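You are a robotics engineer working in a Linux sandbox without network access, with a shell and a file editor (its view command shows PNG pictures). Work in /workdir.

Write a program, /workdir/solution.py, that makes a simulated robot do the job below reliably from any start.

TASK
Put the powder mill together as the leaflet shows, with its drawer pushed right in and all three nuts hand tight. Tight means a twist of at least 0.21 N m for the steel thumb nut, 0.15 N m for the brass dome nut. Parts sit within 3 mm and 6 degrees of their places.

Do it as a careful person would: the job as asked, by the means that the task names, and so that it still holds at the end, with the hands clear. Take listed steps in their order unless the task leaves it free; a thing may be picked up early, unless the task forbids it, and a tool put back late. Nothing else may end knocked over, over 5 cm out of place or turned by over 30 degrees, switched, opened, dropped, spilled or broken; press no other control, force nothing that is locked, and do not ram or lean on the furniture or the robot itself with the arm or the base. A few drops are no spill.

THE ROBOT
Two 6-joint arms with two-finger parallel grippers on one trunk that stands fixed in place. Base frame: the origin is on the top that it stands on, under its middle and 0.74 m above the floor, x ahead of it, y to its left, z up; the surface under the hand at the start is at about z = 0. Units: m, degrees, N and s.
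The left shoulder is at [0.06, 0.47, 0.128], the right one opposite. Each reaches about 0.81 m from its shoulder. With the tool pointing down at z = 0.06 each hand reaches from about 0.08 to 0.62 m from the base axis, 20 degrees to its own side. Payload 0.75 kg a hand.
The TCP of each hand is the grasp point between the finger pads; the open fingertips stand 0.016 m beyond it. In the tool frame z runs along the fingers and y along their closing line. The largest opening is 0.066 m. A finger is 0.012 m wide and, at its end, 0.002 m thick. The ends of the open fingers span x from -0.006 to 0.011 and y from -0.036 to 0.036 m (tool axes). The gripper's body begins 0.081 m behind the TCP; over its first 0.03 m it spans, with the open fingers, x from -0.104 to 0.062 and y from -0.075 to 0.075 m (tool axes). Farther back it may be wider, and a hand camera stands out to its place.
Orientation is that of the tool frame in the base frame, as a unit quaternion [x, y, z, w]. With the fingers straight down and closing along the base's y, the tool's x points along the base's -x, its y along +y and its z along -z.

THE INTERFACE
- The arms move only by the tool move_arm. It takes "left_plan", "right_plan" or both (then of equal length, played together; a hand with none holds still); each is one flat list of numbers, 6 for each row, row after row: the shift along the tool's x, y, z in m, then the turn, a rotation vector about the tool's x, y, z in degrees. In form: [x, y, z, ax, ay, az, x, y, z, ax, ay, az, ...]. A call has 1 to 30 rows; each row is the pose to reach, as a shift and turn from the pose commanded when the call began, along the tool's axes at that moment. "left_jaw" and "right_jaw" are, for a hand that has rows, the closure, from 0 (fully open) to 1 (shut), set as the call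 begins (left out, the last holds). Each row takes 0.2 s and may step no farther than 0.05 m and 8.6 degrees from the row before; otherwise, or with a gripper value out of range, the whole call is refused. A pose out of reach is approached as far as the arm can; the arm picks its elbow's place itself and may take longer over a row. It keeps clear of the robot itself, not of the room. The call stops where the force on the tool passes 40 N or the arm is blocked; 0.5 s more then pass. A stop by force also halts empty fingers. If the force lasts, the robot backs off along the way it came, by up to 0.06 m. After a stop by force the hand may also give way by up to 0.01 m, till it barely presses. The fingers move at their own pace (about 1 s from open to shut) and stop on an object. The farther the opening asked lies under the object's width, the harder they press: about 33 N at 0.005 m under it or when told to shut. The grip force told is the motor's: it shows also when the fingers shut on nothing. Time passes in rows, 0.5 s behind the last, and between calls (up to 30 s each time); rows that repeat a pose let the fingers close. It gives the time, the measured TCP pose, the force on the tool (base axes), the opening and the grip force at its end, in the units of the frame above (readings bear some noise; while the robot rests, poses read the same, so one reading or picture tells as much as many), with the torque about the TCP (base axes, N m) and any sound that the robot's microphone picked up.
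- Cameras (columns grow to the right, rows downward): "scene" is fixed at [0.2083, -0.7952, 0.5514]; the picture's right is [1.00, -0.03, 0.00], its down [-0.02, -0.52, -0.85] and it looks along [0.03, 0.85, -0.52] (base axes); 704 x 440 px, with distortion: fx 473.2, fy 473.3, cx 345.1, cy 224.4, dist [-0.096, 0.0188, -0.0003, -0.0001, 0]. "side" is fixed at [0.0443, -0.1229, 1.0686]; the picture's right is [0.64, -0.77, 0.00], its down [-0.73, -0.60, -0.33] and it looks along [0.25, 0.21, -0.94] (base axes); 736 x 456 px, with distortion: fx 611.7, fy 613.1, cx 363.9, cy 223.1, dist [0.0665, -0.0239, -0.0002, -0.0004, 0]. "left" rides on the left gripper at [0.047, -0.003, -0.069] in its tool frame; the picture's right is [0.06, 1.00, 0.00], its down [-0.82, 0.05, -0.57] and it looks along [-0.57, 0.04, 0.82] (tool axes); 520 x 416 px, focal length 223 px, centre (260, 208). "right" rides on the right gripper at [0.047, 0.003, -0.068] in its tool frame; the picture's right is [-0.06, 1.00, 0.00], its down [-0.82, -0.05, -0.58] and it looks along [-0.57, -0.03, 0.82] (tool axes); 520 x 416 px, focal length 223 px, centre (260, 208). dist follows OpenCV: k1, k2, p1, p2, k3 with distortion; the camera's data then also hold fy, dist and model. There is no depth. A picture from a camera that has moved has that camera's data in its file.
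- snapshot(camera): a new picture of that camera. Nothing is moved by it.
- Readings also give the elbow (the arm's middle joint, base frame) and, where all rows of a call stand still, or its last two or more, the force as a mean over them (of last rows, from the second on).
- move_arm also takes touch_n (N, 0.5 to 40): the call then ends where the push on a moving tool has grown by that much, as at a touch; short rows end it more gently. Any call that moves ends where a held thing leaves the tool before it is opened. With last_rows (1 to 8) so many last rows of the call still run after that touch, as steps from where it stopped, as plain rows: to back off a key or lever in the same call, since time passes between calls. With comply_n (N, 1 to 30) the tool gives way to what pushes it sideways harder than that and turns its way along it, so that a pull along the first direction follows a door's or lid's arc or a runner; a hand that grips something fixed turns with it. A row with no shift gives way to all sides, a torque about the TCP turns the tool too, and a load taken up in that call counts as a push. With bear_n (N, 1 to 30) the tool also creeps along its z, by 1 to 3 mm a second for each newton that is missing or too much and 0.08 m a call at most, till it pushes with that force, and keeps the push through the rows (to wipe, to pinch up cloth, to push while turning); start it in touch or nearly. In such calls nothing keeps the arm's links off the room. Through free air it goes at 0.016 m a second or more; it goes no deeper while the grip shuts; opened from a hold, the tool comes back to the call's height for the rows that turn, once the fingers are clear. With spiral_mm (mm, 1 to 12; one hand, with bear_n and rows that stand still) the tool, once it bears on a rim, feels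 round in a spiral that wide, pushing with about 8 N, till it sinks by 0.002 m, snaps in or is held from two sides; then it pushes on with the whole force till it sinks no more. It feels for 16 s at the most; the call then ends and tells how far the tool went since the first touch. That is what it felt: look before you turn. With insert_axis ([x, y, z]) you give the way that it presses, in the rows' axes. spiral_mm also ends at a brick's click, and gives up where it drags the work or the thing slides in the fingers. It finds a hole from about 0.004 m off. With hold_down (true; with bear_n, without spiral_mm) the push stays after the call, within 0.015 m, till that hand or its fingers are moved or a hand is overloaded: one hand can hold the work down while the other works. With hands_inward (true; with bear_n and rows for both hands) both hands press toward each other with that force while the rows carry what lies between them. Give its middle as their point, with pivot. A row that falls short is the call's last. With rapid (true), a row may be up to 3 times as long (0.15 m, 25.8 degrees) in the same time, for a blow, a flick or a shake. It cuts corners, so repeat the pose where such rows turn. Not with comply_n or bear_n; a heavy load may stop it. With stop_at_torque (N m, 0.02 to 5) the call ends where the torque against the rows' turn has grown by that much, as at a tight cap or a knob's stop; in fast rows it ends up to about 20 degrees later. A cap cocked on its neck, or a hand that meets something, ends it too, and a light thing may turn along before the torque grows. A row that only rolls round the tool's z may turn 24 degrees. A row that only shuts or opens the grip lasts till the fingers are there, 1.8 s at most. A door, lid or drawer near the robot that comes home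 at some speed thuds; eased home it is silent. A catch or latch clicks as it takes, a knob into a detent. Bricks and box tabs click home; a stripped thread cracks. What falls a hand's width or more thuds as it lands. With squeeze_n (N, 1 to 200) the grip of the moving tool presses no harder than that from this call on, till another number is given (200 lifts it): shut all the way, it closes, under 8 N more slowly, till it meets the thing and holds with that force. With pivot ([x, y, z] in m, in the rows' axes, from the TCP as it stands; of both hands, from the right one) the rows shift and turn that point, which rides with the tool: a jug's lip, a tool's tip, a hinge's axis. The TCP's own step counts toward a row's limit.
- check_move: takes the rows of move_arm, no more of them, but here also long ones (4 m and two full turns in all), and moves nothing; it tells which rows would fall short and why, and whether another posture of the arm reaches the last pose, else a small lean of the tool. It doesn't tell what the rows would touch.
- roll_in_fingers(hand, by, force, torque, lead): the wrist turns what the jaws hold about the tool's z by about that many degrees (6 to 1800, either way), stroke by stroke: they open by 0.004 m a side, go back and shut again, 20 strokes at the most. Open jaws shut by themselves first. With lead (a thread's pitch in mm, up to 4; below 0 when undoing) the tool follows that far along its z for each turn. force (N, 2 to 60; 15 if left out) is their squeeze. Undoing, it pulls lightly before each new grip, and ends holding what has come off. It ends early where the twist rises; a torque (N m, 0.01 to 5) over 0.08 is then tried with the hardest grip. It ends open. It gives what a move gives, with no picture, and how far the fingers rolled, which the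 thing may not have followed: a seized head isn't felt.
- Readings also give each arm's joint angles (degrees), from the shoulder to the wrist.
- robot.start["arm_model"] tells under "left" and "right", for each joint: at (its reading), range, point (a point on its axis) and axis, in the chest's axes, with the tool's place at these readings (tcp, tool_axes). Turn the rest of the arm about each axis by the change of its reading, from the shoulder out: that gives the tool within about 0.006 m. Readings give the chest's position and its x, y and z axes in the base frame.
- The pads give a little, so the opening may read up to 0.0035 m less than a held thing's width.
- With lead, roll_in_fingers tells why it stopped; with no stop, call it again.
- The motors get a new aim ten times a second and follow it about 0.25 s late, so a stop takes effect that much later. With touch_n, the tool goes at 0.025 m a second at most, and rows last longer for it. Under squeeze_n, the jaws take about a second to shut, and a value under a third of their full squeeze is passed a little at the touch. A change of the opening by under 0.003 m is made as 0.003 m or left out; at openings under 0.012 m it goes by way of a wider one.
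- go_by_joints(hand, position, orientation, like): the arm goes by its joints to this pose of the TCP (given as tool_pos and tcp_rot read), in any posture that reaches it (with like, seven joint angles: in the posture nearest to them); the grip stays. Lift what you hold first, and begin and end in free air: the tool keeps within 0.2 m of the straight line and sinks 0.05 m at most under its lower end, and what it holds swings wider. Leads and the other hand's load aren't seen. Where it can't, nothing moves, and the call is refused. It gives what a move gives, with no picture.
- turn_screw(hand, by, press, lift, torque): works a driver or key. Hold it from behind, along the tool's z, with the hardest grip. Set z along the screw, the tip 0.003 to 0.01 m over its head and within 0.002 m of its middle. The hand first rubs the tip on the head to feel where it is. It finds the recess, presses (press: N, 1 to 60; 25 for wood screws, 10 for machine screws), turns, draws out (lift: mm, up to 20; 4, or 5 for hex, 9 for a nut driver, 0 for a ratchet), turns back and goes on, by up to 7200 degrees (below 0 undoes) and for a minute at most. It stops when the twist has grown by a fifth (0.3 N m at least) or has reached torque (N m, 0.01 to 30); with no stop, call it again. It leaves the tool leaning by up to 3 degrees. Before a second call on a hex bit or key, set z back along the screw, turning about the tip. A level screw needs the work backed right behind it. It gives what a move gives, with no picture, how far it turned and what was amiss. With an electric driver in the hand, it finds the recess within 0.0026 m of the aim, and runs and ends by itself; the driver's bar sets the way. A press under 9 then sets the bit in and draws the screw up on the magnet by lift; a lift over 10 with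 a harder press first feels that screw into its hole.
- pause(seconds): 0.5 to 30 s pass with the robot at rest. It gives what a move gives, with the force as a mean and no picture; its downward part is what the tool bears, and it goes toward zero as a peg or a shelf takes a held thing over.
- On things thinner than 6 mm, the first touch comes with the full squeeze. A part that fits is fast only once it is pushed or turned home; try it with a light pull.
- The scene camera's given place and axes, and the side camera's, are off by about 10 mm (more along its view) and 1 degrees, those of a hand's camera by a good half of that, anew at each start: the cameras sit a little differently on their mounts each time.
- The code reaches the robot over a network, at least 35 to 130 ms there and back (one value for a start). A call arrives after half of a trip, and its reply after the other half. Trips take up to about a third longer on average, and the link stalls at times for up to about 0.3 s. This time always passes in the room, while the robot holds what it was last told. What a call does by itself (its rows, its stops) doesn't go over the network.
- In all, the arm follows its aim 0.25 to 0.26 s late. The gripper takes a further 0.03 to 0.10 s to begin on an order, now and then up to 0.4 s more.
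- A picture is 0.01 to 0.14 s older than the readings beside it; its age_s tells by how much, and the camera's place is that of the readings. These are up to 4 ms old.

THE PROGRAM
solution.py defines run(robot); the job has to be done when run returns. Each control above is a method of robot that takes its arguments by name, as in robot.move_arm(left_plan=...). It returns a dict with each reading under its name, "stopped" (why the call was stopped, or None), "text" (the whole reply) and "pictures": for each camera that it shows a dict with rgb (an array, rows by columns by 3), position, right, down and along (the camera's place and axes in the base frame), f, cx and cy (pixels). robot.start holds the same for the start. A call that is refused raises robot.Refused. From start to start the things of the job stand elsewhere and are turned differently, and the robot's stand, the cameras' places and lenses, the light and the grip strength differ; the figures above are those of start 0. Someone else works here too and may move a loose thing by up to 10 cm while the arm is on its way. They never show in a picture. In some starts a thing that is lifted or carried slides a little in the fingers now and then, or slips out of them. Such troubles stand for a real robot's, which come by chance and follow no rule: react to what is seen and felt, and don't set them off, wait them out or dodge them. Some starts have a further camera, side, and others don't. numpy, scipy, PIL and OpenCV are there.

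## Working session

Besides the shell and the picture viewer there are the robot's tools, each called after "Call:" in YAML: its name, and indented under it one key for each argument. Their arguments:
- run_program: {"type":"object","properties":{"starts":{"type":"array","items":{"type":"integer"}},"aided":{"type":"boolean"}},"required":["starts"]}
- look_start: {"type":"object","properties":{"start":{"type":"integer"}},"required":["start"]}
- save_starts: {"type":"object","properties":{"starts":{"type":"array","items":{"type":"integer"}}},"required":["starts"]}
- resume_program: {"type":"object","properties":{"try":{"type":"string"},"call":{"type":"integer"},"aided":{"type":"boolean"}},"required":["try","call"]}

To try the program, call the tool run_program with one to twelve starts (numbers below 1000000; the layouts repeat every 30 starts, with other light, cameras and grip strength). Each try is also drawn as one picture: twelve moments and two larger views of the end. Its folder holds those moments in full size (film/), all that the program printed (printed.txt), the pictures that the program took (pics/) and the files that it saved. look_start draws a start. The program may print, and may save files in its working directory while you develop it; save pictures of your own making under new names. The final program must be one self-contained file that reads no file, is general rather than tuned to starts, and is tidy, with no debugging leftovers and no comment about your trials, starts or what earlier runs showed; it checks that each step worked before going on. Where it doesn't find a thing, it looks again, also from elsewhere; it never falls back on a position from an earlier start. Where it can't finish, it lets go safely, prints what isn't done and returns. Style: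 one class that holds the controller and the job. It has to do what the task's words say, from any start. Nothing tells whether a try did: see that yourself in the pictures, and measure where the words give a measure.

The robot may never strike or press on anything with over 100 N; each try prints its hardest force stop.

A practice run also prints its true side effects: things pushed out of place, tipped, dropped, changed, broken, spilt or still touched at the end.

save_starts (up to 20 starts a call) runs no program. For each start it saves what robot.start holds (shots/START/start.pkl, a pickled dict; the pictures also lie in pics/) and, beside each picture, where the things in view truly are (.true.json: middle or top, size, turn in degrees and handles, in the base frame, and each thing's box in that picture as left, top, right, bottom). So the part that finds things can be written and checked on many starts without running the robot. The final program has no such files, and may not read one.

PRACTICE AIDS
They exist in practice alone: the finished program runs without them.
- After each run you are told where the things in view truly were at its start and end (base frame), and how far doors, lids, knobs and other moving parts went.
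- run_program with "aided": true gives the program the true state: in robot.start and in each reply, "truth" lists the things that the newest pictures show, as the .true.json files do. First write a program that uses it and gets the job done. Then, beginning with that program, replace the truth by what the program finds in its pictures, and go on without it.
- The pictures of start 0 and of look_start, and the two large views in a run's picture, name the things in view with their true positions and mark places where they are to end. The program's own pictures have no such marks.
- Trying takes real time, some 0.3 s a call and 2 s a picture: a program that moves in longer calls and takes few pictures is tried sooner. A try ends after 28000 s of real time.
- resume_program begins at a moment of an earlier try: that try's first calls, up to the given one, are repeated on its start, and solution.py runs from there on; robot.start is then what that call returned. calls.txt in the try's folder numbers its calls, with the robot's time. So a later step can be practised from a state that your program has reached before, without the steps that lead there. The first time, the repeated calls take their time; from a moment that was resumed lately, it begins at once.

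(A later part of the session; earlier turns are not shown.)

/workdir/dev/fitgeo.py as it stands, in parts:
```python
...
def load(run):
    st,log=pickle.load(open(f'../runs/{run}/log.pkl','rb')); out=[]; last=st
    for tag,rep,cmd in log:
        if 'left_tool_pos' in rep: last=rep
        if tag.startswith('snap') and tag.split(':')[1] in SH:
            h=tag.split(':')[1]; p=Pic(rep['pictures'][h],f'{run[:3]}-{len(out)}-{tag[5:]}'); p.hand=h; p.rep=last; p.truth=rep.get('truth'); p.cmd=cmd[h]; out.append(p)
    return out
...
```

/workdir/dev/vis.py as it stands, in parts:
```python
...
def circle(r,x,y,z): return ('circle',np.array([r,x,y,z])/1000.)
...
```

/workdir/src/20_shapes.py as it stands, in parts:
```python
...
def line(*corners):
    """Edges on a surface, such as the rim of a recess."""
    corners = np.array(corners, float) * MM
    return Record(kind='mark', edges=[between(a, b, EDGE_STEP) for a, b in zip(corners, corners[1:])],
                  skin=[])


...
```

```bash
cd /workdir/dev; cat > fr0.py <<'EOF'
import pickle,numpy as np,cv2
W,H=520,250; im=np.full((H*6,W*3,3),255,np.uint8)
for r,n in enumerate(range(30,36)):
    R=pickle.load(open(f'../runs/026_start{n}/fric.pkl','rb'))
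    for c,j in enumerate((1,2,4)):
        sc=[55,90,160][c]; o=np.array([c*W+W//2,r*H+H//2])
        P=lambda x,y:tuple((o+[x*120,-y*sc]).astype(int))
        for y in np.arange(-2,2.1,.5):
            if abs(y*sc)<H/2: cv2.line(im,P(-2,y),P(2,y),(220,220,220) if y else (0,0,0))
        for x in (-1,0,1): cv2.line(im,P(x,-H/2/sc),P(x,H/2/sc),(220,220,220) if x else (0,0,0))
        cv2.putText(im,f'{n} j{j}',(c*W+5,r*H+18),0,.5,(0,0,0))
        for k,d in enumerate(R):
            cv2.circle(im,P(d['j1'][j]-d['j0'][j],d['a1'][j]-d['j1'][j]),3,(255,0,0) if k<60 else (0,0,255),-1)
            if 'j2' in d: cv2.line(im,P(d['j1'][j]-d['j0'][j],d['a1'][j]-d['j1'][j]),P(d['j1'][j]-d['j0'][j],d['a1'][j]-d['j2'][j]),(0,160,0),2)
cv2.imwrite('../tmp/a.png',im)
np.set_printoptions(precision=2,suppress=True,linewidth=200)
R=pickle.load(open(f'../runs/026_start31/fric.pkl','rb'))
for d in R[:30]: print(d['n'],'%.2f'%(d['t1']-d['t0']),*[ '| pre %5.2f dq %5.2f lag %5.2f'%(d['a1'][j]-d['j0'][j],d['j1'][j]-d['j0'][j],d['a1'][j]-d['j1'][j]) for j in (0,1,2,3,4)])
EOF
python fr0.py; python - <<'EOF'
import pickle,re,collections
C=sum((pickle.load(open(f'/workdir/runs/026_start{n}/probe.pkl','rb')) for n in range(30,36)),[])
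c=collections.Counter(re.sub(r'-?[\d.]+','#',x[3])[:230] for x in C); print(len(C))
for k,v in c.most_common(8): print(v,repr(k))
EOF
```

```text
2 1.00 | pre -0.47 dq -0.29 lag -0.19 | pre -2.46 dq  0.09 lag -2.55 | pre -0.32 dq -0.40 lag  0.08 | pre -0.84 dq -0.71 lag -0.12 | pre -0.53 dq -0.04 lag -0.49
1 0.70 | pre  0.44 dq  0.35 lag  0.10 | pre -0.42 dq  0.05 lag -0.47 | pre  0.44 dq  0.11 lag  0.33 | pre -0.46 dq -0.53 lag  0.06 | pre -1.81 dq -1.26 lag -0.55
1 0.80 | pre  0.44 dq  0.16 lag  0.28 | pre -0.39 dq -0.03 lag -0.36 | pre  0.67 dq  0.34 lag  0.33 | pre -0.65 dq -0.12 lag -0.53 | pre -1.28 dq -0.66 lag -0.62
1 0.80 | pre -0.07 dq  0.01 lag -0.09 | pre -0.25 dq  0.26 lag -0.50 | pre  0.47 dq -0.00 lag  0.48 | pre -0.80 dq -0.86 lag  0.06 | pre -1.34 dq -0.44 lag -0.89
2 1.00 | pre -0.27 dq -0.27 lag -0.00 | pre -0.34 dq -0.01 lag -0.33 | pre -0.01 dq  0.01 lag -0.03 | pre -0.20 dq -0.02 lag -0.18 | pre -1.07 dq -0.58 lag -0.49
3 1.20 | pre -1.03 dq -1.01 lag -0.03 | pre -2.12 dq -0.09 lag -2.03 | pre -0.16 dq  0.15 lag -0.31 | pre -1.44 dq -1.04 lag -0.39 | pre -0.59 dq -0.44 lag -0.15
1 0.80 | pre -0.30 dq -0.26 lag -0.03 | pre -2.12 dq  0.08 lag -2.20 | pre -0.76 dq -0.43 lag -0.33 | pre  0.73 dq  0.77 lag -0.04 | pre -0.00 dq  0.33 lag -0.33
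3 1.10 | pre -0.14 dq -0.05 lag -0.09 | pre -2.94 dq -0.12 lag -2.82 | pre -0.55 dq -0.35 lag -0.20 | pre  0.64 dq  0.55 lag  0.09 | pre -0.06 dq  0.37 lag -0.43
2 1.00 | pre -1.33 dq -1.08 lag -0.25 | pre -1.04 dq -0.12 lag -0.92 | pre -0.49 dq  0.13 lag -0.62 | pre  0.19 dq  0.12 lag  0.07 | pre  0.45 dq  0.09 lag  0.35
1 0.80 | pre  0.44 dq  0.18 lag  0.26 | pre  0.43 dq  0.14 lag  0.29 | pre  0.83 dq  1.34 lag -0.50 | pre -0.30 dq -0.01 lag -0.29 | pre -0.29 dq -0.50 lag  0.21
3 1.20 | pre  0.38 dq  0.17 lag  0.22 | pre  0.67 dq  0.81 lag -0.14 | pre -1.46 dq -0.66 lag -0.79 | pre -1.54 dq -1.06 lag -0.48 | pre  0.07 dq  0.10 lag -0.03
2 1.00 | pre  0.34 dq  0.35 lag -0.01 | pre  0.26 dq  0.54 lag -0.28 | pre  0.35 dq  0.44 lag -0.09 | pre  0.11 dq -0.16 lag  0.27 | pre -1.43 dq -1.37 lag -0.06
3 1.20 | pre  0.60 dq  0.48 lag  0.11 | pre -1.25 dq  0.16 lag -1.41 | pre  0.05 dq  0.12 lag -0.07 | pre  0.86 dq  0.71 lag  0.16 | pre  0.13 dq  0.18 lag -0.05
1 0.80 | pre -1.15 dq -1.04 lag -0.11 | pre -1.97 dq -0.01 lag -1.96 | pre -0.80 dq -0.05 lag -0.76 | pre  0.33 dq  0.49 lag -0.16 | pre  1.06 dq  1.04 lag  0.02
2 1.00 | pre  0.01 dq -0.04 lag  0.05 | pre -2.13 dq  0.04 lag -2.17 | pre  1.23 dq  0.96 lag  0.26 | pre -1.03 dq -0.53 lag -0.50 | pre  0.10 dq  0.04 lag  0.06
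1 0.80 | pre  0.15 dq  0.05 lag  0.10 | pre -2.27 dq  0.06 lag -2.33 | pre  0.51 dq  0.00 lag  0.51 | pre  0.03 dq -0.14 lag  0.17 | pre -0.49 dq  0.16 lag -0.65
1 0.80 | pre  0.69 dq  0.43 lag  0.26 | pre -2.47 dq -0.06 lag -2.41 | pre  0.61 dq  0.33 lag  0.28 | pre -1.27 dq -0.91 lag -0.36 | pre -0.02 dq -0.04 lag  0.02
3 1.20 | pre -0.57 dq -0.42 lag -0.15 | pre -2.49 dq -0.11 lag -2.38 | pre  1.17 dq  1.12 lag  0.05 | pre  1.16 dq  0.82 lag  0.34 | pre -1.42 dq -1.13 lag -0.29
1 0.80 | pre  0.89 dq  0.59 lag  0.30 | pre -0.91 dq  0.02 lag -0.93 | pre -0.41 dq  0.03 lag -0.44 | pre  0.59 dq  0.69 lag -0.10 | pre  0.05 dq  0.01 lag  0.03
2 0.90 | pre  1.60 dq  1.30 lag  0.30 | pre -1.86 dq  0.15 lag -2.01 | pre -0.60 dq -0.22 lag -0.38 | pre -0.01 dq  0.06 lag -0.06 | pre  0.36 dq  0.53 lag -0.18
1 0.90 | pre  0.38 dq  0.15 lag  0.23 | pre -3.25 dq -0.90 lag -2.35 | pre  1.39 dq  1.59 lag -0.20 | pre -0.38 dq -0.16 lag -0.22 | pre  0.02 dq -0.09 lag  0.12
1 0.70 | pre  0.53 dq  0.37 lag  0.15 | pre -2.45 dq  0.01 lag -2.47 | pre -1.11 dq -0.24 lag -0.87 | pre -0.07 dq -0.03 lag -0.04 | pre  0.37 dq  0.28 lag  0.10
3 1.20 | pre -0.19 dq  0.03 lag -0.22 | pre -0.37 dq -0.07 lag -0.30 | pre -1.43 dq -0.78 lag -0.65 | pre -0.24 dq -0.28 lag  0.04 | pre  0.63 dq  0.62 lag  0.01
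2 1.00 | pre -0.58 dq -0.43 lag -0.15 | pre  0.01 dq  0.36 lag -0.35 | pre -0.94 dq -0.34 lag -0.60 | pre  0.28 dq  0.14 lag  0.14 | pre -0.87 dq -0.48 lag -0.39
1 0.70 | pre -0.30 dq -0.14 lag -0.15 | pre  0.01 dq  0.23 lag -0.22 | pre -0.17 dq -0.10 lag -0.07 | pre  0.73 dq  0.57 lag  0.15 | pre  0.13 dq  0.08 lag  0.05
1 0.80 | pre -0.24 dq -0.00 lag -0.24 | pre -0.88 dq  0.03 lag -0.91 | pre -0.32 dq  0.07 lag -0.39 | pre -1.22 dq -1.14 lag -0.08 | pre -0.48 dq -0.03 lag -0.45
3 1.20 | pre -1.58 dq -1.37 lag -0.20 | pre  0.32 dq  0.65 lag -0.33 | pre -0.50 dq -0.12 lag -0.38 | pre  0.04 dq -0.07 lag  0.11 | pre -0.21 dq  0.04 lag -0.25
1 0.80 | pre -0.97 dq -0.71 lag -0.25 | pre  0.18 dq  0.53 lag -0.35 | pre -1.22 dq -0.66 lag -0.56 | pre  0.22 dq  0.08 lag  0.14 | pre -0.16 dq -0.04 lag -0.12
1 0.70 | pre -0.02 dq -0.07 lag  0.05 | pre -0.86 dq -0.02 lag -0.84 | pre  0.85 dq  0.61 lag  0.24 | pre  0.39 dq  0.40 lag -0.01 | pre  0.98 dq  0.83 lag  0.15
1 0.80 | pre  0.28 dq  0.22 lag  0.07 | pre -2.05 dq -0.04 lag -2.02 | pre -0.60 dq -0.10 lag -0.50 | pre  0.80 dq  0.65 lag  0.15 | pre -1.39 dq -0.80 lag -0.59
2809
2052 'every row is in reach'
167 'left hand would fall short: row # (row #: joint # at its end (# is at the shoulder); short by # m and # degrees; another posture of the arm reaches the last pose)'
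148 'right hand would fall short: row # (row #: joint # at its end (# is at the shoulder); short by # m and # degrees; another posture of the arm reaches the last pose)'
95 "right hand would fall short: row # (row #: the arm would meet the robot's body; short by # m and # degrees; no clear posture reaches the last pose from here; it does with the tool turned by [#, #, #] degrees about the base axes)"
90 "left hand would fall short: row # (row #: the arm would meet the robot's body; short by # m and # degrees; no clear posture reaches the last pose from here; it does with the tool turned by [#, #, #] degrees about the base axes)"
79 "left hand would fall short: row # (row #: the arm would meet the robot's body; short by # m and # degrees; no clear posture reaches the last pose from here)"
79 "right hand would fall short: row # (row #: the arm would meet the robot's body; short by # m and # degrees; no clear posture reaches the last pose from here)"
27 'left hand would fall short: row #, # (row #: joint # at its end (# is at the shoulder); short by # m and # degrees; another posture of the arm reaches the last pose)'
```

View /workdir/tmp/a.png

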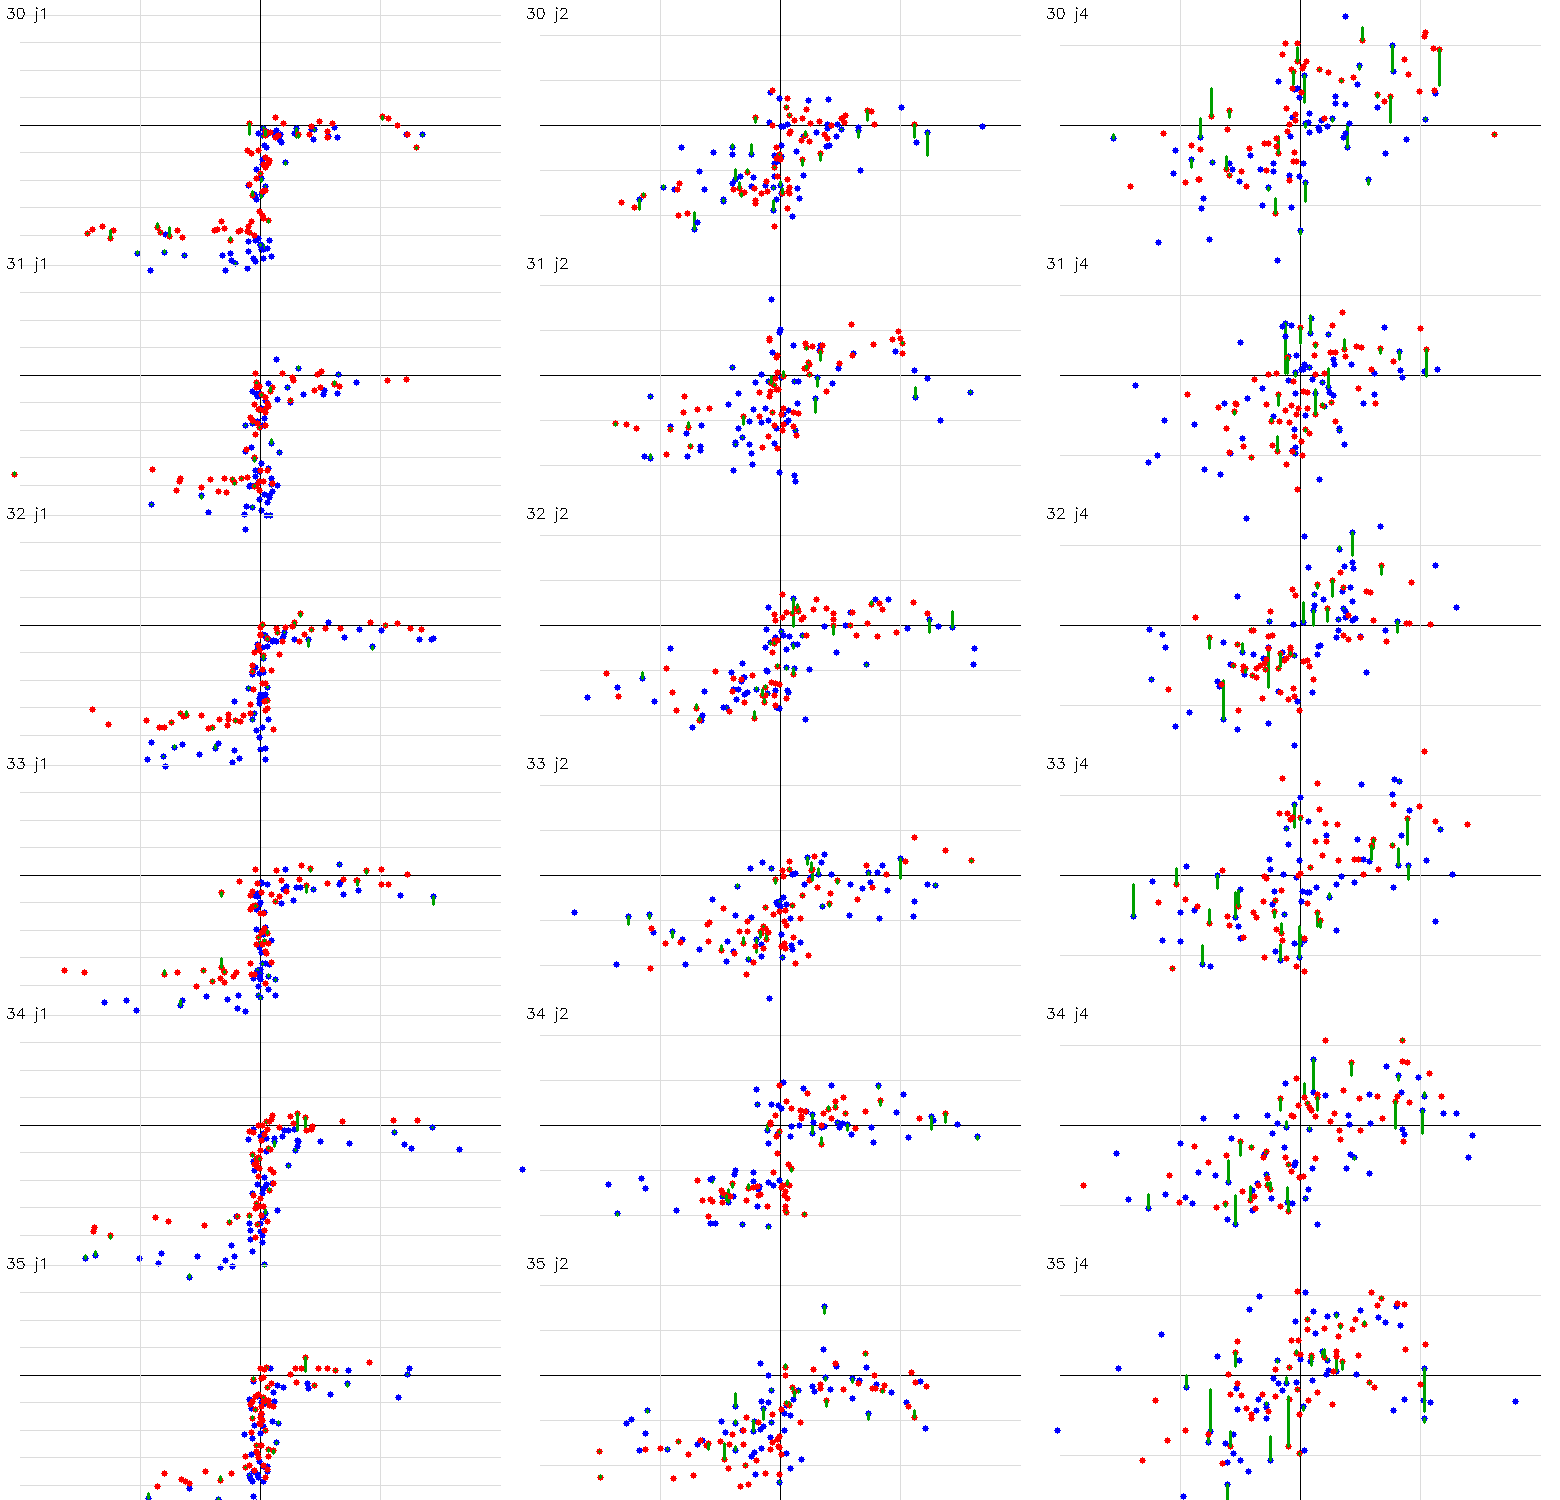

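```bash
cd /workdir; ls; ls src dev; wc -l src/*.py; cat src/10_head.py src/20_shapes.py
```

```text
dev
pics
runs
shots
solution.py
src
start0
tmp
dev:
__pycache__
base.py
build.py
cal0.py
chk0.py
cl0.py
close.py
col0.py
ex2.py
fd0.py
fd1.py
fd2.py
fing.py
fing2.py
fitgeo.py
fitgeo2.py
fix1.py
fix2.py
fr0.py
geo.py
harness.py
helpers.py
kerr.py
kin.py
lay.py
lens.py
lf.py
lf2.py
lib.py
mont.py
off.py
ov.py
ovs.py
pl0.py
pl1.py
pl2.py
plf.py
pole.py
reach.py
refine.py
rough.py
sv.py
sv2.py
sv3.py
sv4.py
t1.py
t10.py
t11.py
t12.py
t13.py
t2.py
t3.py
t4.py
t5.py
t6.py
t7.py
t8.py
t9.py
vis.py
zoom.py

src:
10_head.py
20_shapes.py
30_vision.py
35_map.py
36_parts.py
37_find.py
40_state.py
50_motion.py
60_plan.py
65_survey.py
70_handle.py
80_job.py
  157 src/10_head.py
  202 src/20_shapes.py
  137 src/30_vision.py
   33 src/35_map.py
   87 src/36_parts.py
  146 src/37_find.py
  198 src/40_state.py
  105 src/50_motion.py
  165 src/60_plan.py
   88 src/65_survey.py
  151 src/70_handle.py
  277 src/80_job.py
 1746 total
"""Puts the powder mill together with two arms and their hand cameras.

One Kalman filter holds the errors of both arms, the mounts of their cameras and the pose of
every thing. It is fed by fitting the edges of known shapes to the pictures; the mill, which is
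screwed to the bench, serves as the calibration target. Grasps and paths are chosen against a
height map of the bench. Lengths are in metres and angles in degrees; shapes are drawn in mm.
"""
import functools
import itertools
from types import SimpleNamespace as Record

import cv2
import numpy as np
from scipy.linalg import block_diag
from scipy.ndimage import gaussian_filter1d
from scipy.optimize import linear_sum_assignment
from scipy.sparse.csgraph import dijkstra
from scipy.spatial.transform import Rotation

MM = 0.001
UP = np.array([0, 0, 1])


class Mishap(Exception):
    """A step has gone wrong, and may be tried again."""


# ---------------------------------------------------------------------------- poses

def shift(x=0.0, y=0.0, z=0.0):
    pose = np.eye(4)
    pose[:3, 3] = x, y, z
    return pose


def turn(axis, degrees):
    """A rotation about the axis 'x', 'y' or 'z'."""
    i, j = {'x': (1, 2), 'y': (2, 0), 'z': (0, 1)}[axis]
    pose = np.eye(4)
    pose[i, i] = pose[j, j] = np.cos(np.radians(degrees))
    pose[j, i] = np.sin(np.radians(degrees))
    pose[i, j] = -pose[j, i]
    return pose


def twist(vector):
    """The pose for a shift and a rotation vector."""
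    pose = shift(*vector[:3])
    pose[:3, :3] = cv2.Rodrigues(np.radians(vector[3:]))[0]
    return pose


def untwist(pose):
    return np.r_[pose[:3, 3], Rotation.from_matrix(pose[:3, :3]).as_rotvec(degrees=True)]


def inverse(pose):
    return np.linalg.inv(pose)


def apply(pose, points):
    return points @ pose[:3, :3].T + pose[:3, 3]


def heading(pose):
    """The direction of a pose's x axis on the bench."""
    return np.degrees(np.arctan2(pose[1, 0], pose[0, 0]))


def wrapped(degrees):
    return (degrees + 180) % 360 - 180


def tilt(pose):
    """The angle between a pose's z axis and the vertical."""
    return np.degrees(np.arccos(np.clip(pose[2, 2], -1, 1)))


def gap(a, b):
    """How far apart two poses are, with a turn counted by the arc at 0.1 m."""
    return np.linalg.norm(a[:3, 3] - b[:3, 3]) + 0.07 * np.linalg.norm(a[:3, :3] - b[:3, :3])


def spread(x, y, z, about_x, about_y, about_z):
    """The covariance of a pose, from deviations in mm and degrees."""
    return np.diag([x * MM, y * MM, z * MM, about_x, about_y, about_z]) ** 2


def spread_of(pose, covariance):
    """The covariance of a pose that rides on a frame with the given covariance."""
    back = pose[:3, :3].T
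    lever = np.radians(np.cross(np.eye(3), pose[:3, 3]).T)
    carry = np.block([[back, back @ lever], [np.zeros((3, 3)), back]])
    return carry @ covariance @ carry.T


# ---------------------------------------------------------------------------- the arms

SIDES = {'left': 1, 'right': -1}
SHOULDER = np.array([0.06, 0.47, 0.128])
UPPER_ARM = np.array([0.0596, 0.0, 0.3])
FOREARM = 0.3
HAND = 0.1997
JOINT_RANGE = np.array([[-171, 171], [-100, 66], [22, 174], [-170, 170], [-100, 122], [-170, 170]])
JOINT_PLAY = np.array([0.17, 0.8, 0.48, 0.22, 0.22, 0.2])
FINE_JOINTS = np.array([0.1, 1, 0, 1, 1, 0])
OPENING = 0.066
FINGERTIP = 0.016
PAD = shift(x=3 * MM, z=9 * MM)
DOWN = turn('y', 180)


def shoulder(side):
    return SHOULDER * [1, side, 1]


def arm_links(side, joints):
    """The poses of the elbow, the wrist and the TCP."""
    waist, lift, bend, swivel, pitch, roll = joints
    elbow = (shift(*shoulder(side)) @ turn('z', -side * waist) @ turn('y', lift)
             @ shift(*UPPER_ARM) @ turn('y', bend))
    wrist = elbow @ shift(z=FOREARM) @ turn('z', -side * swivel) @ turn('y', pitch)
    return elbow, wrist, wrist @ turn('z', -side * roll) @ shift(z=HAND)


def arm_joints(side, tool):
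    """The joint angles for a pose of the TCP; the elbow is straight where that is too far."""
    x, y, z = tool[:3, 3] - HAND * tool[:3, 2] - shoulder(side)
    upper, crook = np.linalg.norm(UPPER_ARM), np.arctan2(UPPER_ARM[0], UPPER_ARM[2])
    cosine = np.clip((x * x + y * y + z * z - upper ** 2 - FOREARM ** 2) / (2 * upper * FOREARM), -1, 1)
    fold = np.arccos(cosine)
    inner = np.arctan2(FOREARM * np.sin(fold), upper + FOREARM * cosine)
    waist, lift, bend = np.degrees(
        [np.arctan2(y, x), np.arctan2(np.hypot(x, y), z) - inner - crook, fold + crook])
    rest = (turn('z', waist) @ turn('y', lift + bend)).T @ tool
    swivel, roll = np.degrees([np.arctan2(rest[1, 2], rest[0, 2]),
                               np.arctan2(rest[2, 1], -rest[2, 0])])
    return np.array([-side * waist, lift, bend, -side * swivel, tilt(rest), -side * roll])


def in_range(joints):
    return bool(np.all((joints > JOINT_RANGE[:, 0]) & (joints < JOINT_RANGE[:, 1])))


def subdivide(side, path, stride, swing):
    """A joint path with no step of the TCP longer than stride or wider than swing."""
    result = [path[0]]
    for start, end in zip(path, path[1:]):
        for count in itertools.count(1):
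            piece = np.linspace(start, end, count + 1)
            tools = [arm_links(side, joints)[2] for joints in piece]
            steps = np.array([untwist(inverse(a) @ b) for a, b in zip(tools, tools[1:])])
            if np.all(np.linalg.norm(steps.reshape(-1, 2, 3), axis=2) < [stride, swing]):
                break
        result.extend(piece[1:])
    return result


# ---------------------------------------------------------------------------- shapes

EDGE_STEP = 0.8 * MM
SKIN_STEP = 1.5 * MM


def between(start, end, step):
    """Evenly spaced points from start to end, and the step from each to the next."""
    count = max(2, round(np.linalg.norm(end - start) / step))
    stride = (end - start) / count
    return start + np.outer(np.arange(count) + 0.5, stride), np.tile(stride, (count, 1))


def around(radius, z, step):
    """The same for a circle about the z axis."""
    count = max(8, round(2 * np.pi * radius / step))
    angle = np.arange(count) * 2 * np.pi / count
    x, y = radius * np.cos(angle), radius * np.sin(angle)
    return np.c_[x, y, np.full(count, z)], np.c_[-y, x, np.zeros(count)] * 2 * np.pi / count


def line(*corners):
    """Edges on a surface, such as the rim of a recess."""
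    corners = np.array(corners, float) * MM
    return Record(kind='mark', edges=[between(a, b, EDGE_STEP) for a, b in zip(corners, corners[1:])],
                  skin=[])


def loop(*corners):
    return line(*corners, corners[0])


def hole(radius, x, y, z):
    points, strides = around(radius * MM, z * MM, EDGE_STEP)
    return Record(kind='mark', edges=[(points + [x * MM, y * MM, 0], strides)], skin=[])


def block(x, y, z, at=np.eye(4), taper=1.0):
    """A box, given by its extent along each axis; its width changes by a factor along x."""
    def placed(points):
        points[:, 1] *= np.interp(points[:, 0], (low[0], high[0]), (1, taper))
        return apply(at, points)

    low, high = np.array([x, y, z], float).T * MM
    corners = np.array(list(itertools.product(x, y, z))) * MM
    edges = [between(*placed(np.array(ends)), EDGE_STEP) for ends in itertools.combinations(corners, 2)
             if np.count_nonzero(ends[0] - ends[1]) == 1]
    axes = [np.linspace(a, b, int((b - a) / SKIN_STEP) + 2) for a, b in zip(low, high)]
    grid = np.stack(np.meshgrid(*axes), -1).reshape(-1, 3)
    skin = placed(grid[((grid == low) | (grid == high)).any(1)])
    return Record(kind='block', at=at, taper=taper, low=low, high=high, edges=edges, skin=[skin])


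def lathe(*rows, at=np.eye(4)):
    """A turned body, given from below as rows of height, outer radius and bore radius."""
    rows = np.array(rows, float) * MM
    outside, inside = rows[:, [0, 1]], rows[::-1, [0, 2]]
    profile = np.vstack([outside, inside])
    profile = profile[np.any(profile != np.roll(profile, 1, 0), 1)]
    edges, skin = [], []
    for before, here, after in zip(np.roll(profile, 1, 0), profile, np.roll(profile, -1, 0)):
        a, b = here - before, after - here
        if here[1] > 0 and a @ b < 0.85 * np.linalg.norm(a) * np.linalg.norm(b):
            points, strides = around(here[1], here[0], EDGE_STEP)
            edges.append((apply(at, points), strides @ at[:3, :3].T))
        skin += [apply(at, around(radius, z, SKIN_STEP)[0])
                 for z, radius in [here, *between(here, after, SKIN_STEP)[0]]]
    widest = rows[:, 1].max()
    return Record(kind='lathe', rows=rows, at=at, edges=edges, skin=skin,
                  low=np.array([-widest, -widest, rows[0, 0]]),
                  high=np.array([widest, widest, rows[-1, 0]]))


def shape(*pieces):
    points, strides = (np.vstack(part) for part in zip(*(e for p in pieces for e in p.edges)))
    return Record(solids=[p for p in pieces if p.kind != 'mark'], points=points, strides=strides,
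                  skin=np.vstack([np.empty((0, 3))] + [s for p in pieces for s in p.skin]))


def contour(solid, eye):
    """The edges along which a turned body curves away from the eye."""
    x, y, height = apply(inverse(solid.at), eye)
    for (z0, r0, _), (z1, r1, _) in zip(solid.rows, solid.rows[1:]):
        if z1 - z0 < MM:
            continue
        cosine = (r0 + (r1 - r0) * (height - z0) / (z1 - z0)) / (np.hypot(x, y) + 1e-9)
        for sign in (1, -1) if abs(cosine) < 1 else ():
            angle = np.arctan2(y, x) + sign * np.arccos(cosine)
            ends = [[r * np.cos(angle), r * np.sin(angle), z] for r, z in ((r0, z0), (r1, z1))]
            yield between(*apply(solid.at, np.array(ends)), EDGE_STEP)


def hidden(body, points, eye):
    """Which points lie behind a shape; all in the shape's own frame."""
    skin = 0.2 * MM
    result = np.zeros(len(points), bool)
    for solid in body.solids:
        back = inverse(solid.at)
        start, end = apply(back, points), apply(back, eye)
        ray = end - start + 1e-12
        near, far = (solid.low + skin - start) / ray, (solid.high - skin - start) / ray
        enter = np.maximum(np.minimum(near, far).max(1), 0)
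        leave = np.minimum(np.maximum(near, far).min(1), 1)
        hit = enter < leave
        if hit.any() and (solid.kind == 'lathe' or solid.taper < 1):
            along = np.linspace(enter[hit], leave[hit], 30)
            x, y, z = (start[hit] + along[..., None] * ray[hit]).T
            if solid.kind == 'lathe':
                radius, heights = np.hypot(x, y), solid.rows[:, 0] + 1e-7 * np.arange(len(solid.rows))
                outer, bore = (np.interp(z, heights, solid.rows[:, k]) for k in (1, 2))
                inside = (radius < outer - skin) & ((radius > bore + skin) | (bore <= 0))
            else:
                scale = np.interp(x, (solid.low[0], solid.high[0]), (1, solid.taper))
                inside = np.abs(y) < scale * solid.high[1] - skin
            hit[hit] = inside.any(1)
        result |= hit
    return result


POST = 52
ALONG_X = turn('y', 90)
SHAPES = {
    'trunk': shape(
        lathe((0, 50, 0), (35, 50, 0), (35, 32, 0), (90, 32, 0)),
        lathe((0, 22, 0), (450, 22, 0), at=shift(-0.01, 0, 0.09) @ turn('y', -17)),
        *(lathe((0, 90, 0), (15, 90, 0), (15, 60, 0), (180, 60, 0), at=shift(*shoulder(side)[:2]))
          for side in SIDES.values())),
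    'mill': shape(
        block((-105, 60), (-70, 70), (0, 7.7)),
        block((-54, 55), (-64, 64), (43, 61.8)),
        lathe((61.8, 31, 23.5), (70, 31, 23.5)),
        hole(4.1, 0, 0, 61.8), hole(2.7, 12.5, 0, 61.8), hole(2.7, -12.5, 0, 61.8),
        *(piece for s in (1, -1) for piece in (
            block((-52, 52), sorted((32 * s, 60.5 * s)), (7.7, 43)),
            lathe((61.8, 6, 0), (130, 6, 0), (130, 3.9, 0), (156.5, 3.9, 0),
                  at=shift(y=s * POST * MM)),
            line((-12.3, 70 * s, 2), (-12.3, 92.3 * s, 2), (12.3, 92.3 * s, 2), (12.3, 70 * s, 2))))),
    'stand': shape(block((-20, 20), (-20, 20), (0, 20))),
    'leaflet': shape(block((0, 1), (-210, 210), (0, 305), at=shift(x=-0.093) @ turn('y', 30))),
    'drawer': shape(
        block((-43.6, 43.6), (-27.7, 27.7), (0, 33)),
        loop((-40.5, -24.5, 33), (40.5, -24.5, 33), (40.5, 24.5, 33), (-40.5, 24.5, 33)),
        lathe((-60.6, 8.7, 0), (-54, 8.7, 0), (-54, 3.5, 0), (-43.6, 3.5, 0),
              at=shift(z=18.8 * MM) @ ALONG_X)),
    'ring burr': shape(lathe((0, 23, 13.2), (22, 22.4, 17.9))),
    'spindle': shape(
        lathe((0, 3.7, 0), (13, 3.7, 0), (13, 11.7, 0), (35, 7.1, 0), (35, 6, 0), (110, 6, 0),
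              (110, 5, 0), (127.4, 5, 0), (127.4, 3, 0), (141, 3, 0))),
    'hopper': shape(lathe((0, 27, 23.7), (14, 27, 23.7), (36, 43, 39.8), (54, 43, 39.8))),
    'bridge bar': shape(
        block((-67, 67), (-11, 11), (0, 12)),
        hole(6.7, 0, 0, 12), hole(4.5, POST, 0, 12), hole(4.5, -POST, 0, 12)),
    'thumb nut': shape(lathe((0, 13.8, 4.3), (14, 13.8, 4.3))),
    'collar': shape(lathe((0, 12, 6.2), (18, 12, 6.2))),
    'crank': shape(
        block((-11.3, 82.8), (-13, 13), (0, 10), taper=0.62),
        lathe((10, 11.1, 4.9), (18, 11.1, 4.9)),
        lathe((10, 7.1, 0), (20, 10.7, 0), (37.4, 11.1, 0), (44, 7, 0), at=shift(x=75.3 * MM))),
    'dome nut': shape(
        lathe((0, 12.5, 0), (12, 12.5, 0), (12, 9.8, 0), (16.2, 8.9, 0), (19.7, 6.3, 0),
              (21.4, 3.4, 0), (22, 0, 0))),
}
DOORWAY = block((-185, -105), (-58, 58), (0, 1)).skin[0]


def finger_edges(width):
    """The clearest edges of both fingers at this opening, in the tool's frame."""
    edges = [((-2.05, 0.25, 13), (-17.4, 4.44, -30)), ((9.16, 3.07, 13), (16.8, 19.5, -25)),
             ((1.42, 2.15, -5), (-7.56, 4.6, -30)), ((-0.5, -0.1, 15.1), (6, -0.05, 15.3))]
    return shape(*(line(*[(x, s * (y + width / 2 / MM), z) for x, y, z in edge])
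                   for edge in edges for s in (1, -1)))


def finger_hull(width, side, heights, count=2):
    """Points on the wedge that encloses a finger, at these distances from its tip."""
    points = []
    for up in heights:
        across = np.linspace(-2 - 0.37 * up, 9 + 0.22 * up, count)
        outward = np.linspace(0, 2.2 + 0.43 * up, count)
        points += [(x, side * (y + width / 2 / MM), FINGERTIP / MM - up)
                   for x in across for y in outward if x in across[[0, -1]] or y in outward[[0, -1]]]
    return np.array(points) * MM


def finger_points(width):
    heights = [0, 3, 6, 10, 14, 19, 25, 32, 40, 50, 60, 72, 85]
    return np.vstack([finger_hull(width, side, heights, 5) for side in (1, -1)])


@functools.lru_cache(maxsize=64)
def gripper_points(width):
    """Points on the fingers, the gripper's body and the wrist, in the tool's frame."""
    parts = [finger_points(width)]
    for x, y, levels in (((-106, 66), (-77, 77), (-76, -95, -115, -135)),
                         ((-60, 60), (-60, 60), (-160, -185, -210, -235))):
        grid = np.stack(np.meshgrid(np.linspace(*x, 19), np.linspace(*y, 17), levels), -1).reshape(-1, 3)
        outer = np.isin(grid[:, 0], x) | np.isin(grid[:, 1], y) | (grid[:, 2] == -76)
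        parts.append(grid[outer] * MM)
    camera = itertools.product((32, 42, 52, 62), (-15, -5, 5, 15), (-56,))
    return np.vstack([*parts, np.array(list(camera)) * MM])
```

```bash
cd /workdir; cat src/30_vision.py src/35_map.py
```

```text
# ---------------------------------------------------------------------------- pictures

def camera_pose(shot):
    pose = shift(*shot['position'])
    pose[:3, :3] = Rotation.from_matrix(np.c_[shot['right'], shot['down'], shot['along']]).as_matrix()
    return pose


def direction_field(image):
    """The direction of the edges at each pixel, as the cosine and sine of twice its angle."""
    smooth = cv2.GaussianBlur(image, (0, 0), 0.7)
    dx, dy = cv2.Sobel(smooth, -1, 1, 0) / 8, cv2.Sobel(smooth, -1, 0, 1) / 8
    field = np.dstack([(dx * dx - dy * dy).sum(2), (2 * dx * dy).sum(2)])
    return field / ((dx * dx + dy * dy).sum(2, keepdims=True) + 40)


def doubled(normals):
    """Unit vectors in the form that a direction field has."""
    return np.c_[normals[:, 0] ** 2 - normals[:, 1] ** 2, 2 * normals[:, 0] * normals[:, 1]]


def develop(shot):
    """A picture with its light and its field of edge directions, sharp and blurred."""
    light = cv2.GaussianBlur(shot['rgb'].astype(np.float32) ** 2, (0, 0), 0.6)
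    field = direction_field(np.sqrt(light))
    return Record(rgb=shot['rgb'], light=light, field=field,
                  coarse=cv2.GaussianBlur(field, (0, 0), 1.8), focal=shot['f'],
                  centre=np.array([shot['cx'], shot['cy']]) - 0.5,
                  free=np.ones(light.shape[:2], np.uint8))


def project(picture, points):
    """Pixels of points in the camera's frame."""
    return points[..., :2] / np.maximum(points[..., 2:], 0.002) * picture.focal + picture.centre


def sample(image, pixels, mode=cv2.INTER_LINEAR):
    """The image at a table of pixels; zero outside it."""
    return cv2.remap(image, pixels.astype(np.float32), None, mode)


def blank(mask, picture, points):
    """Clears in a mask the convex hull of points that are given in the camera's frame."""
    pixels = project(picture, points[points[:, 2] > 0]).clip(-3e4, 3e4).round().astype(np.int32)
    if len(pixels):
        cv2.fillConvexPoly(mask, cv2.convexHull(pixels), 0)


def visible_edges(picture, body, pose, others=()):
    """Points on a shape's edges that the camera sees, and their normals in the picture.

    The poses of the shape and of the others that may hide it are in the camera's frame.
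    """
    eye = inverse(pose)[:3, 3]
    edges = [(body.points, body.strides)]
    edges += [edge for s in body.solids if s.kind == 'lathe' for edge in contour(s, eye)]
    points, strides = (np.vstack(part) for part in zip(*edges))
    seen = apply(pose, points)
    pixels = project(picture, seen)
    step = project(picture, apply(pose, points + strides)) - pixels
    length = np.linalg.norm(step, axis=1)
    height, width = picture.free.shape
    good = (seen[:, 2] > 0.02) & np.all((pixels > 4) & (pixels < [width - 5, height - 5]), 1)
    good &= length * seen[:, 2] > 0.25 * EDGE_STEP * picture.focal
    good &= np.diff(np.cumsum(length * good) // 2.5, prepend=-1) > 0
    index = np.flatnonzero(good)
    column, row = pixels[index].round().astype(int).T
    index = index[picture.free[row, column] > 0]
    for other, place in [(body, pose), *others]:
        back = inverse(place)
        index = index[~hidden(other, apply(back, seen[index]), back[:3, 3])]
    return points[index], step[index][:, ::-1] * [-1, 1] / length[index, None]


def edge_slopes(picture, pose, points):
    """How the points' pixels move with each of the six coordinates of a twist of the pose."""
    steps = np.diag([MM] * 3 + [0.5] * 3) * 0.01
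    pixels = project(picture, apply(pose, points))
    return np.stack([(project(picture, apply(pose @ twist(step), points)) - pixels) / step.sum()
                     for step in steps], -1)


def edge_agreement(picture, field, pose, twists, points, normals):
    """For each twist of the pose: how well the picture's edges run along the shape's, -1 to 1."""
    turns = Rotation.from_rotvec(twists[:, 3:], degrees=True).as_matrix()
    moved = points @ turns.transpose(0, 2, 1) + twists[:, None, :3]
    return (sample(field, project(picture, apply(pose, moved))) * doubled(normals)).sum(2).mean(1)


def search_pose(picture, pose, doubt, points, normals, random):
    """The twist, within the covariance doubt, that best lays the edges on the picture."""
    few = slice(None, None, 1 + len(points) // 160)
    points, normals = points[few], normals[few]
    slopes = edge_slopes(picture, pose, points)
    gain = np.einsum('nij,nik->jk', slopes, slopes) / len(points)
    values, axes = np.linalg.eigh(doubt)
    root = axes * np.sqrt(np.maximum(values, 0))
    pixels, mixes = np.linalg.eigh(root.T @ gain @ root)
    root, pixels = root @ mixes, np.sqrt(np.maximum(pixels, 1e-9))
    count = int(np.clip(np.prod(1 + 1.5 * pixels) * 8, 200, 6000))
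    tries = 1.3 * random.standard_normal((count, 6)) * np.minimum(pixels, 1)
    tries[0] = 0
    for field, scatter in ((picture.coarse, 2.0), (picture.coarse, 1.0), (picture.field, 0.5),
                           (picture.field, 0.0)):
        score = edge_agreement(picture, field, pose, tries @ root.T, points, normals)
        best = tries[np.argsort(0.004 * (tries ** 2).sum(1) - score)[:15]]
        noise = random.standard_normal((20, 15, 6)) * np.minimum(scatter / pixels, pixels).clip(0, 0.6)
        tries = np.vstack([best, (best + noise).reshape(-1, 6)])
    return root @ best[0]


def nearest_edges(picture, pixels, normals, reach):
    """The distance along each normal to the best edge within reach, and how clear that is."""
    along = np.arange(-reach - 1, reach + 1.25, 0.5)
    rays = pixels[:, None] + along[:, None] * normals[:, None]
    across = (normals[:, ::-1] * [1, -1])[:, None]
    light = sum(sample(picture.light, rays + k * across) for k in (-1.2, 0, 1.2)) / 3
    level = np.sqrt(gaussian_filter1d(light.mean(2), 8, axis=1, mode='nearest'))[:, 1:-1]
    slope = np.linalg.norm(light[:, 2:] - light[:, :-2], axis=2) / (2 * level + 20)
    left, middle, right = slope[:, :-2], slope[:, 1:-1], slope[:, 2:]
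    along = along[2:-2]
    merit = ((middle >= left) & (middle > right) & (middle > 3)) * np.sqrt(np.minimum(middle, 40))
    merit = merit * np.exp(-0.5 * (along / (0.6 * reach)) ** 2)
    peak = np.arange(len(pixels)), merit.argmax(1)
    bend = np.minimum(left[peak] - 2 * middle[peak] + right[peak], -1e-6)
    offset = along[peak[1]] + np.clip(0.25 * (left[peak] - right[peak]) / bend, -0.5, 0.5)
    return offset, (merit[peak] > 0) * np.minimum(middle[peak] / 15, 1)


def edge_evidence(picture, pose, points, normals, reach):
    """What the picture says about a twist of the pose, as information matrix and vector."""
    offset, weight = nearest_edges(picture, project(picture, apply(pose, points)), normals, reach)
    rows = np.einsum('ni,nij->nj', normals, edge_slopes(picture, pose, points))
    weight = weight / (1 + (offset / (0.35 * reach)) ** 2) / (1 + len(points) / 100) / 0.6 ** 2
    return rows.T * weight @ rows, rows.T * weight @ offset


# ---------------------------------------------------------------------------- the bench map

CELL = 2 * MM
MAP_CORNER = np.array([-0.16, -0.8])
MAP_SIZE = (500, 800)
MARGINS = (2 * MM, 4 * MM, 8 * MM, 14 * MM, 22 * MM)


def cells(points):
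    index = np.clip(((points[..., :2] - MAP_CORNER) / CELL).astype(int), 0, np.array(MAP_SIZE) - 1)
    return index[..., 0], index[..., 1]


def disc(radius):
    size = 2 * round(radius / CELL) + 1
    return cv2.getStructuringElement(cv2.MORPH_ELLIPSE, (size, size))


def grown(relief):
    """A height map, grown sideways by each of the margins."""
    return [cv2.dilate(relief, disc(margin)) for margin in MARGINS]


def clearance(reliefs, points):
    """The widest of the margins that the points keep from everything on the bench."""
    index, kept = cells(points), 0.0
    for margin, relief in zip(MARGINS, reliefs):
        if np.any(points[:, 2] < relief[index]):
            break
        kept = margin
    return kept
```

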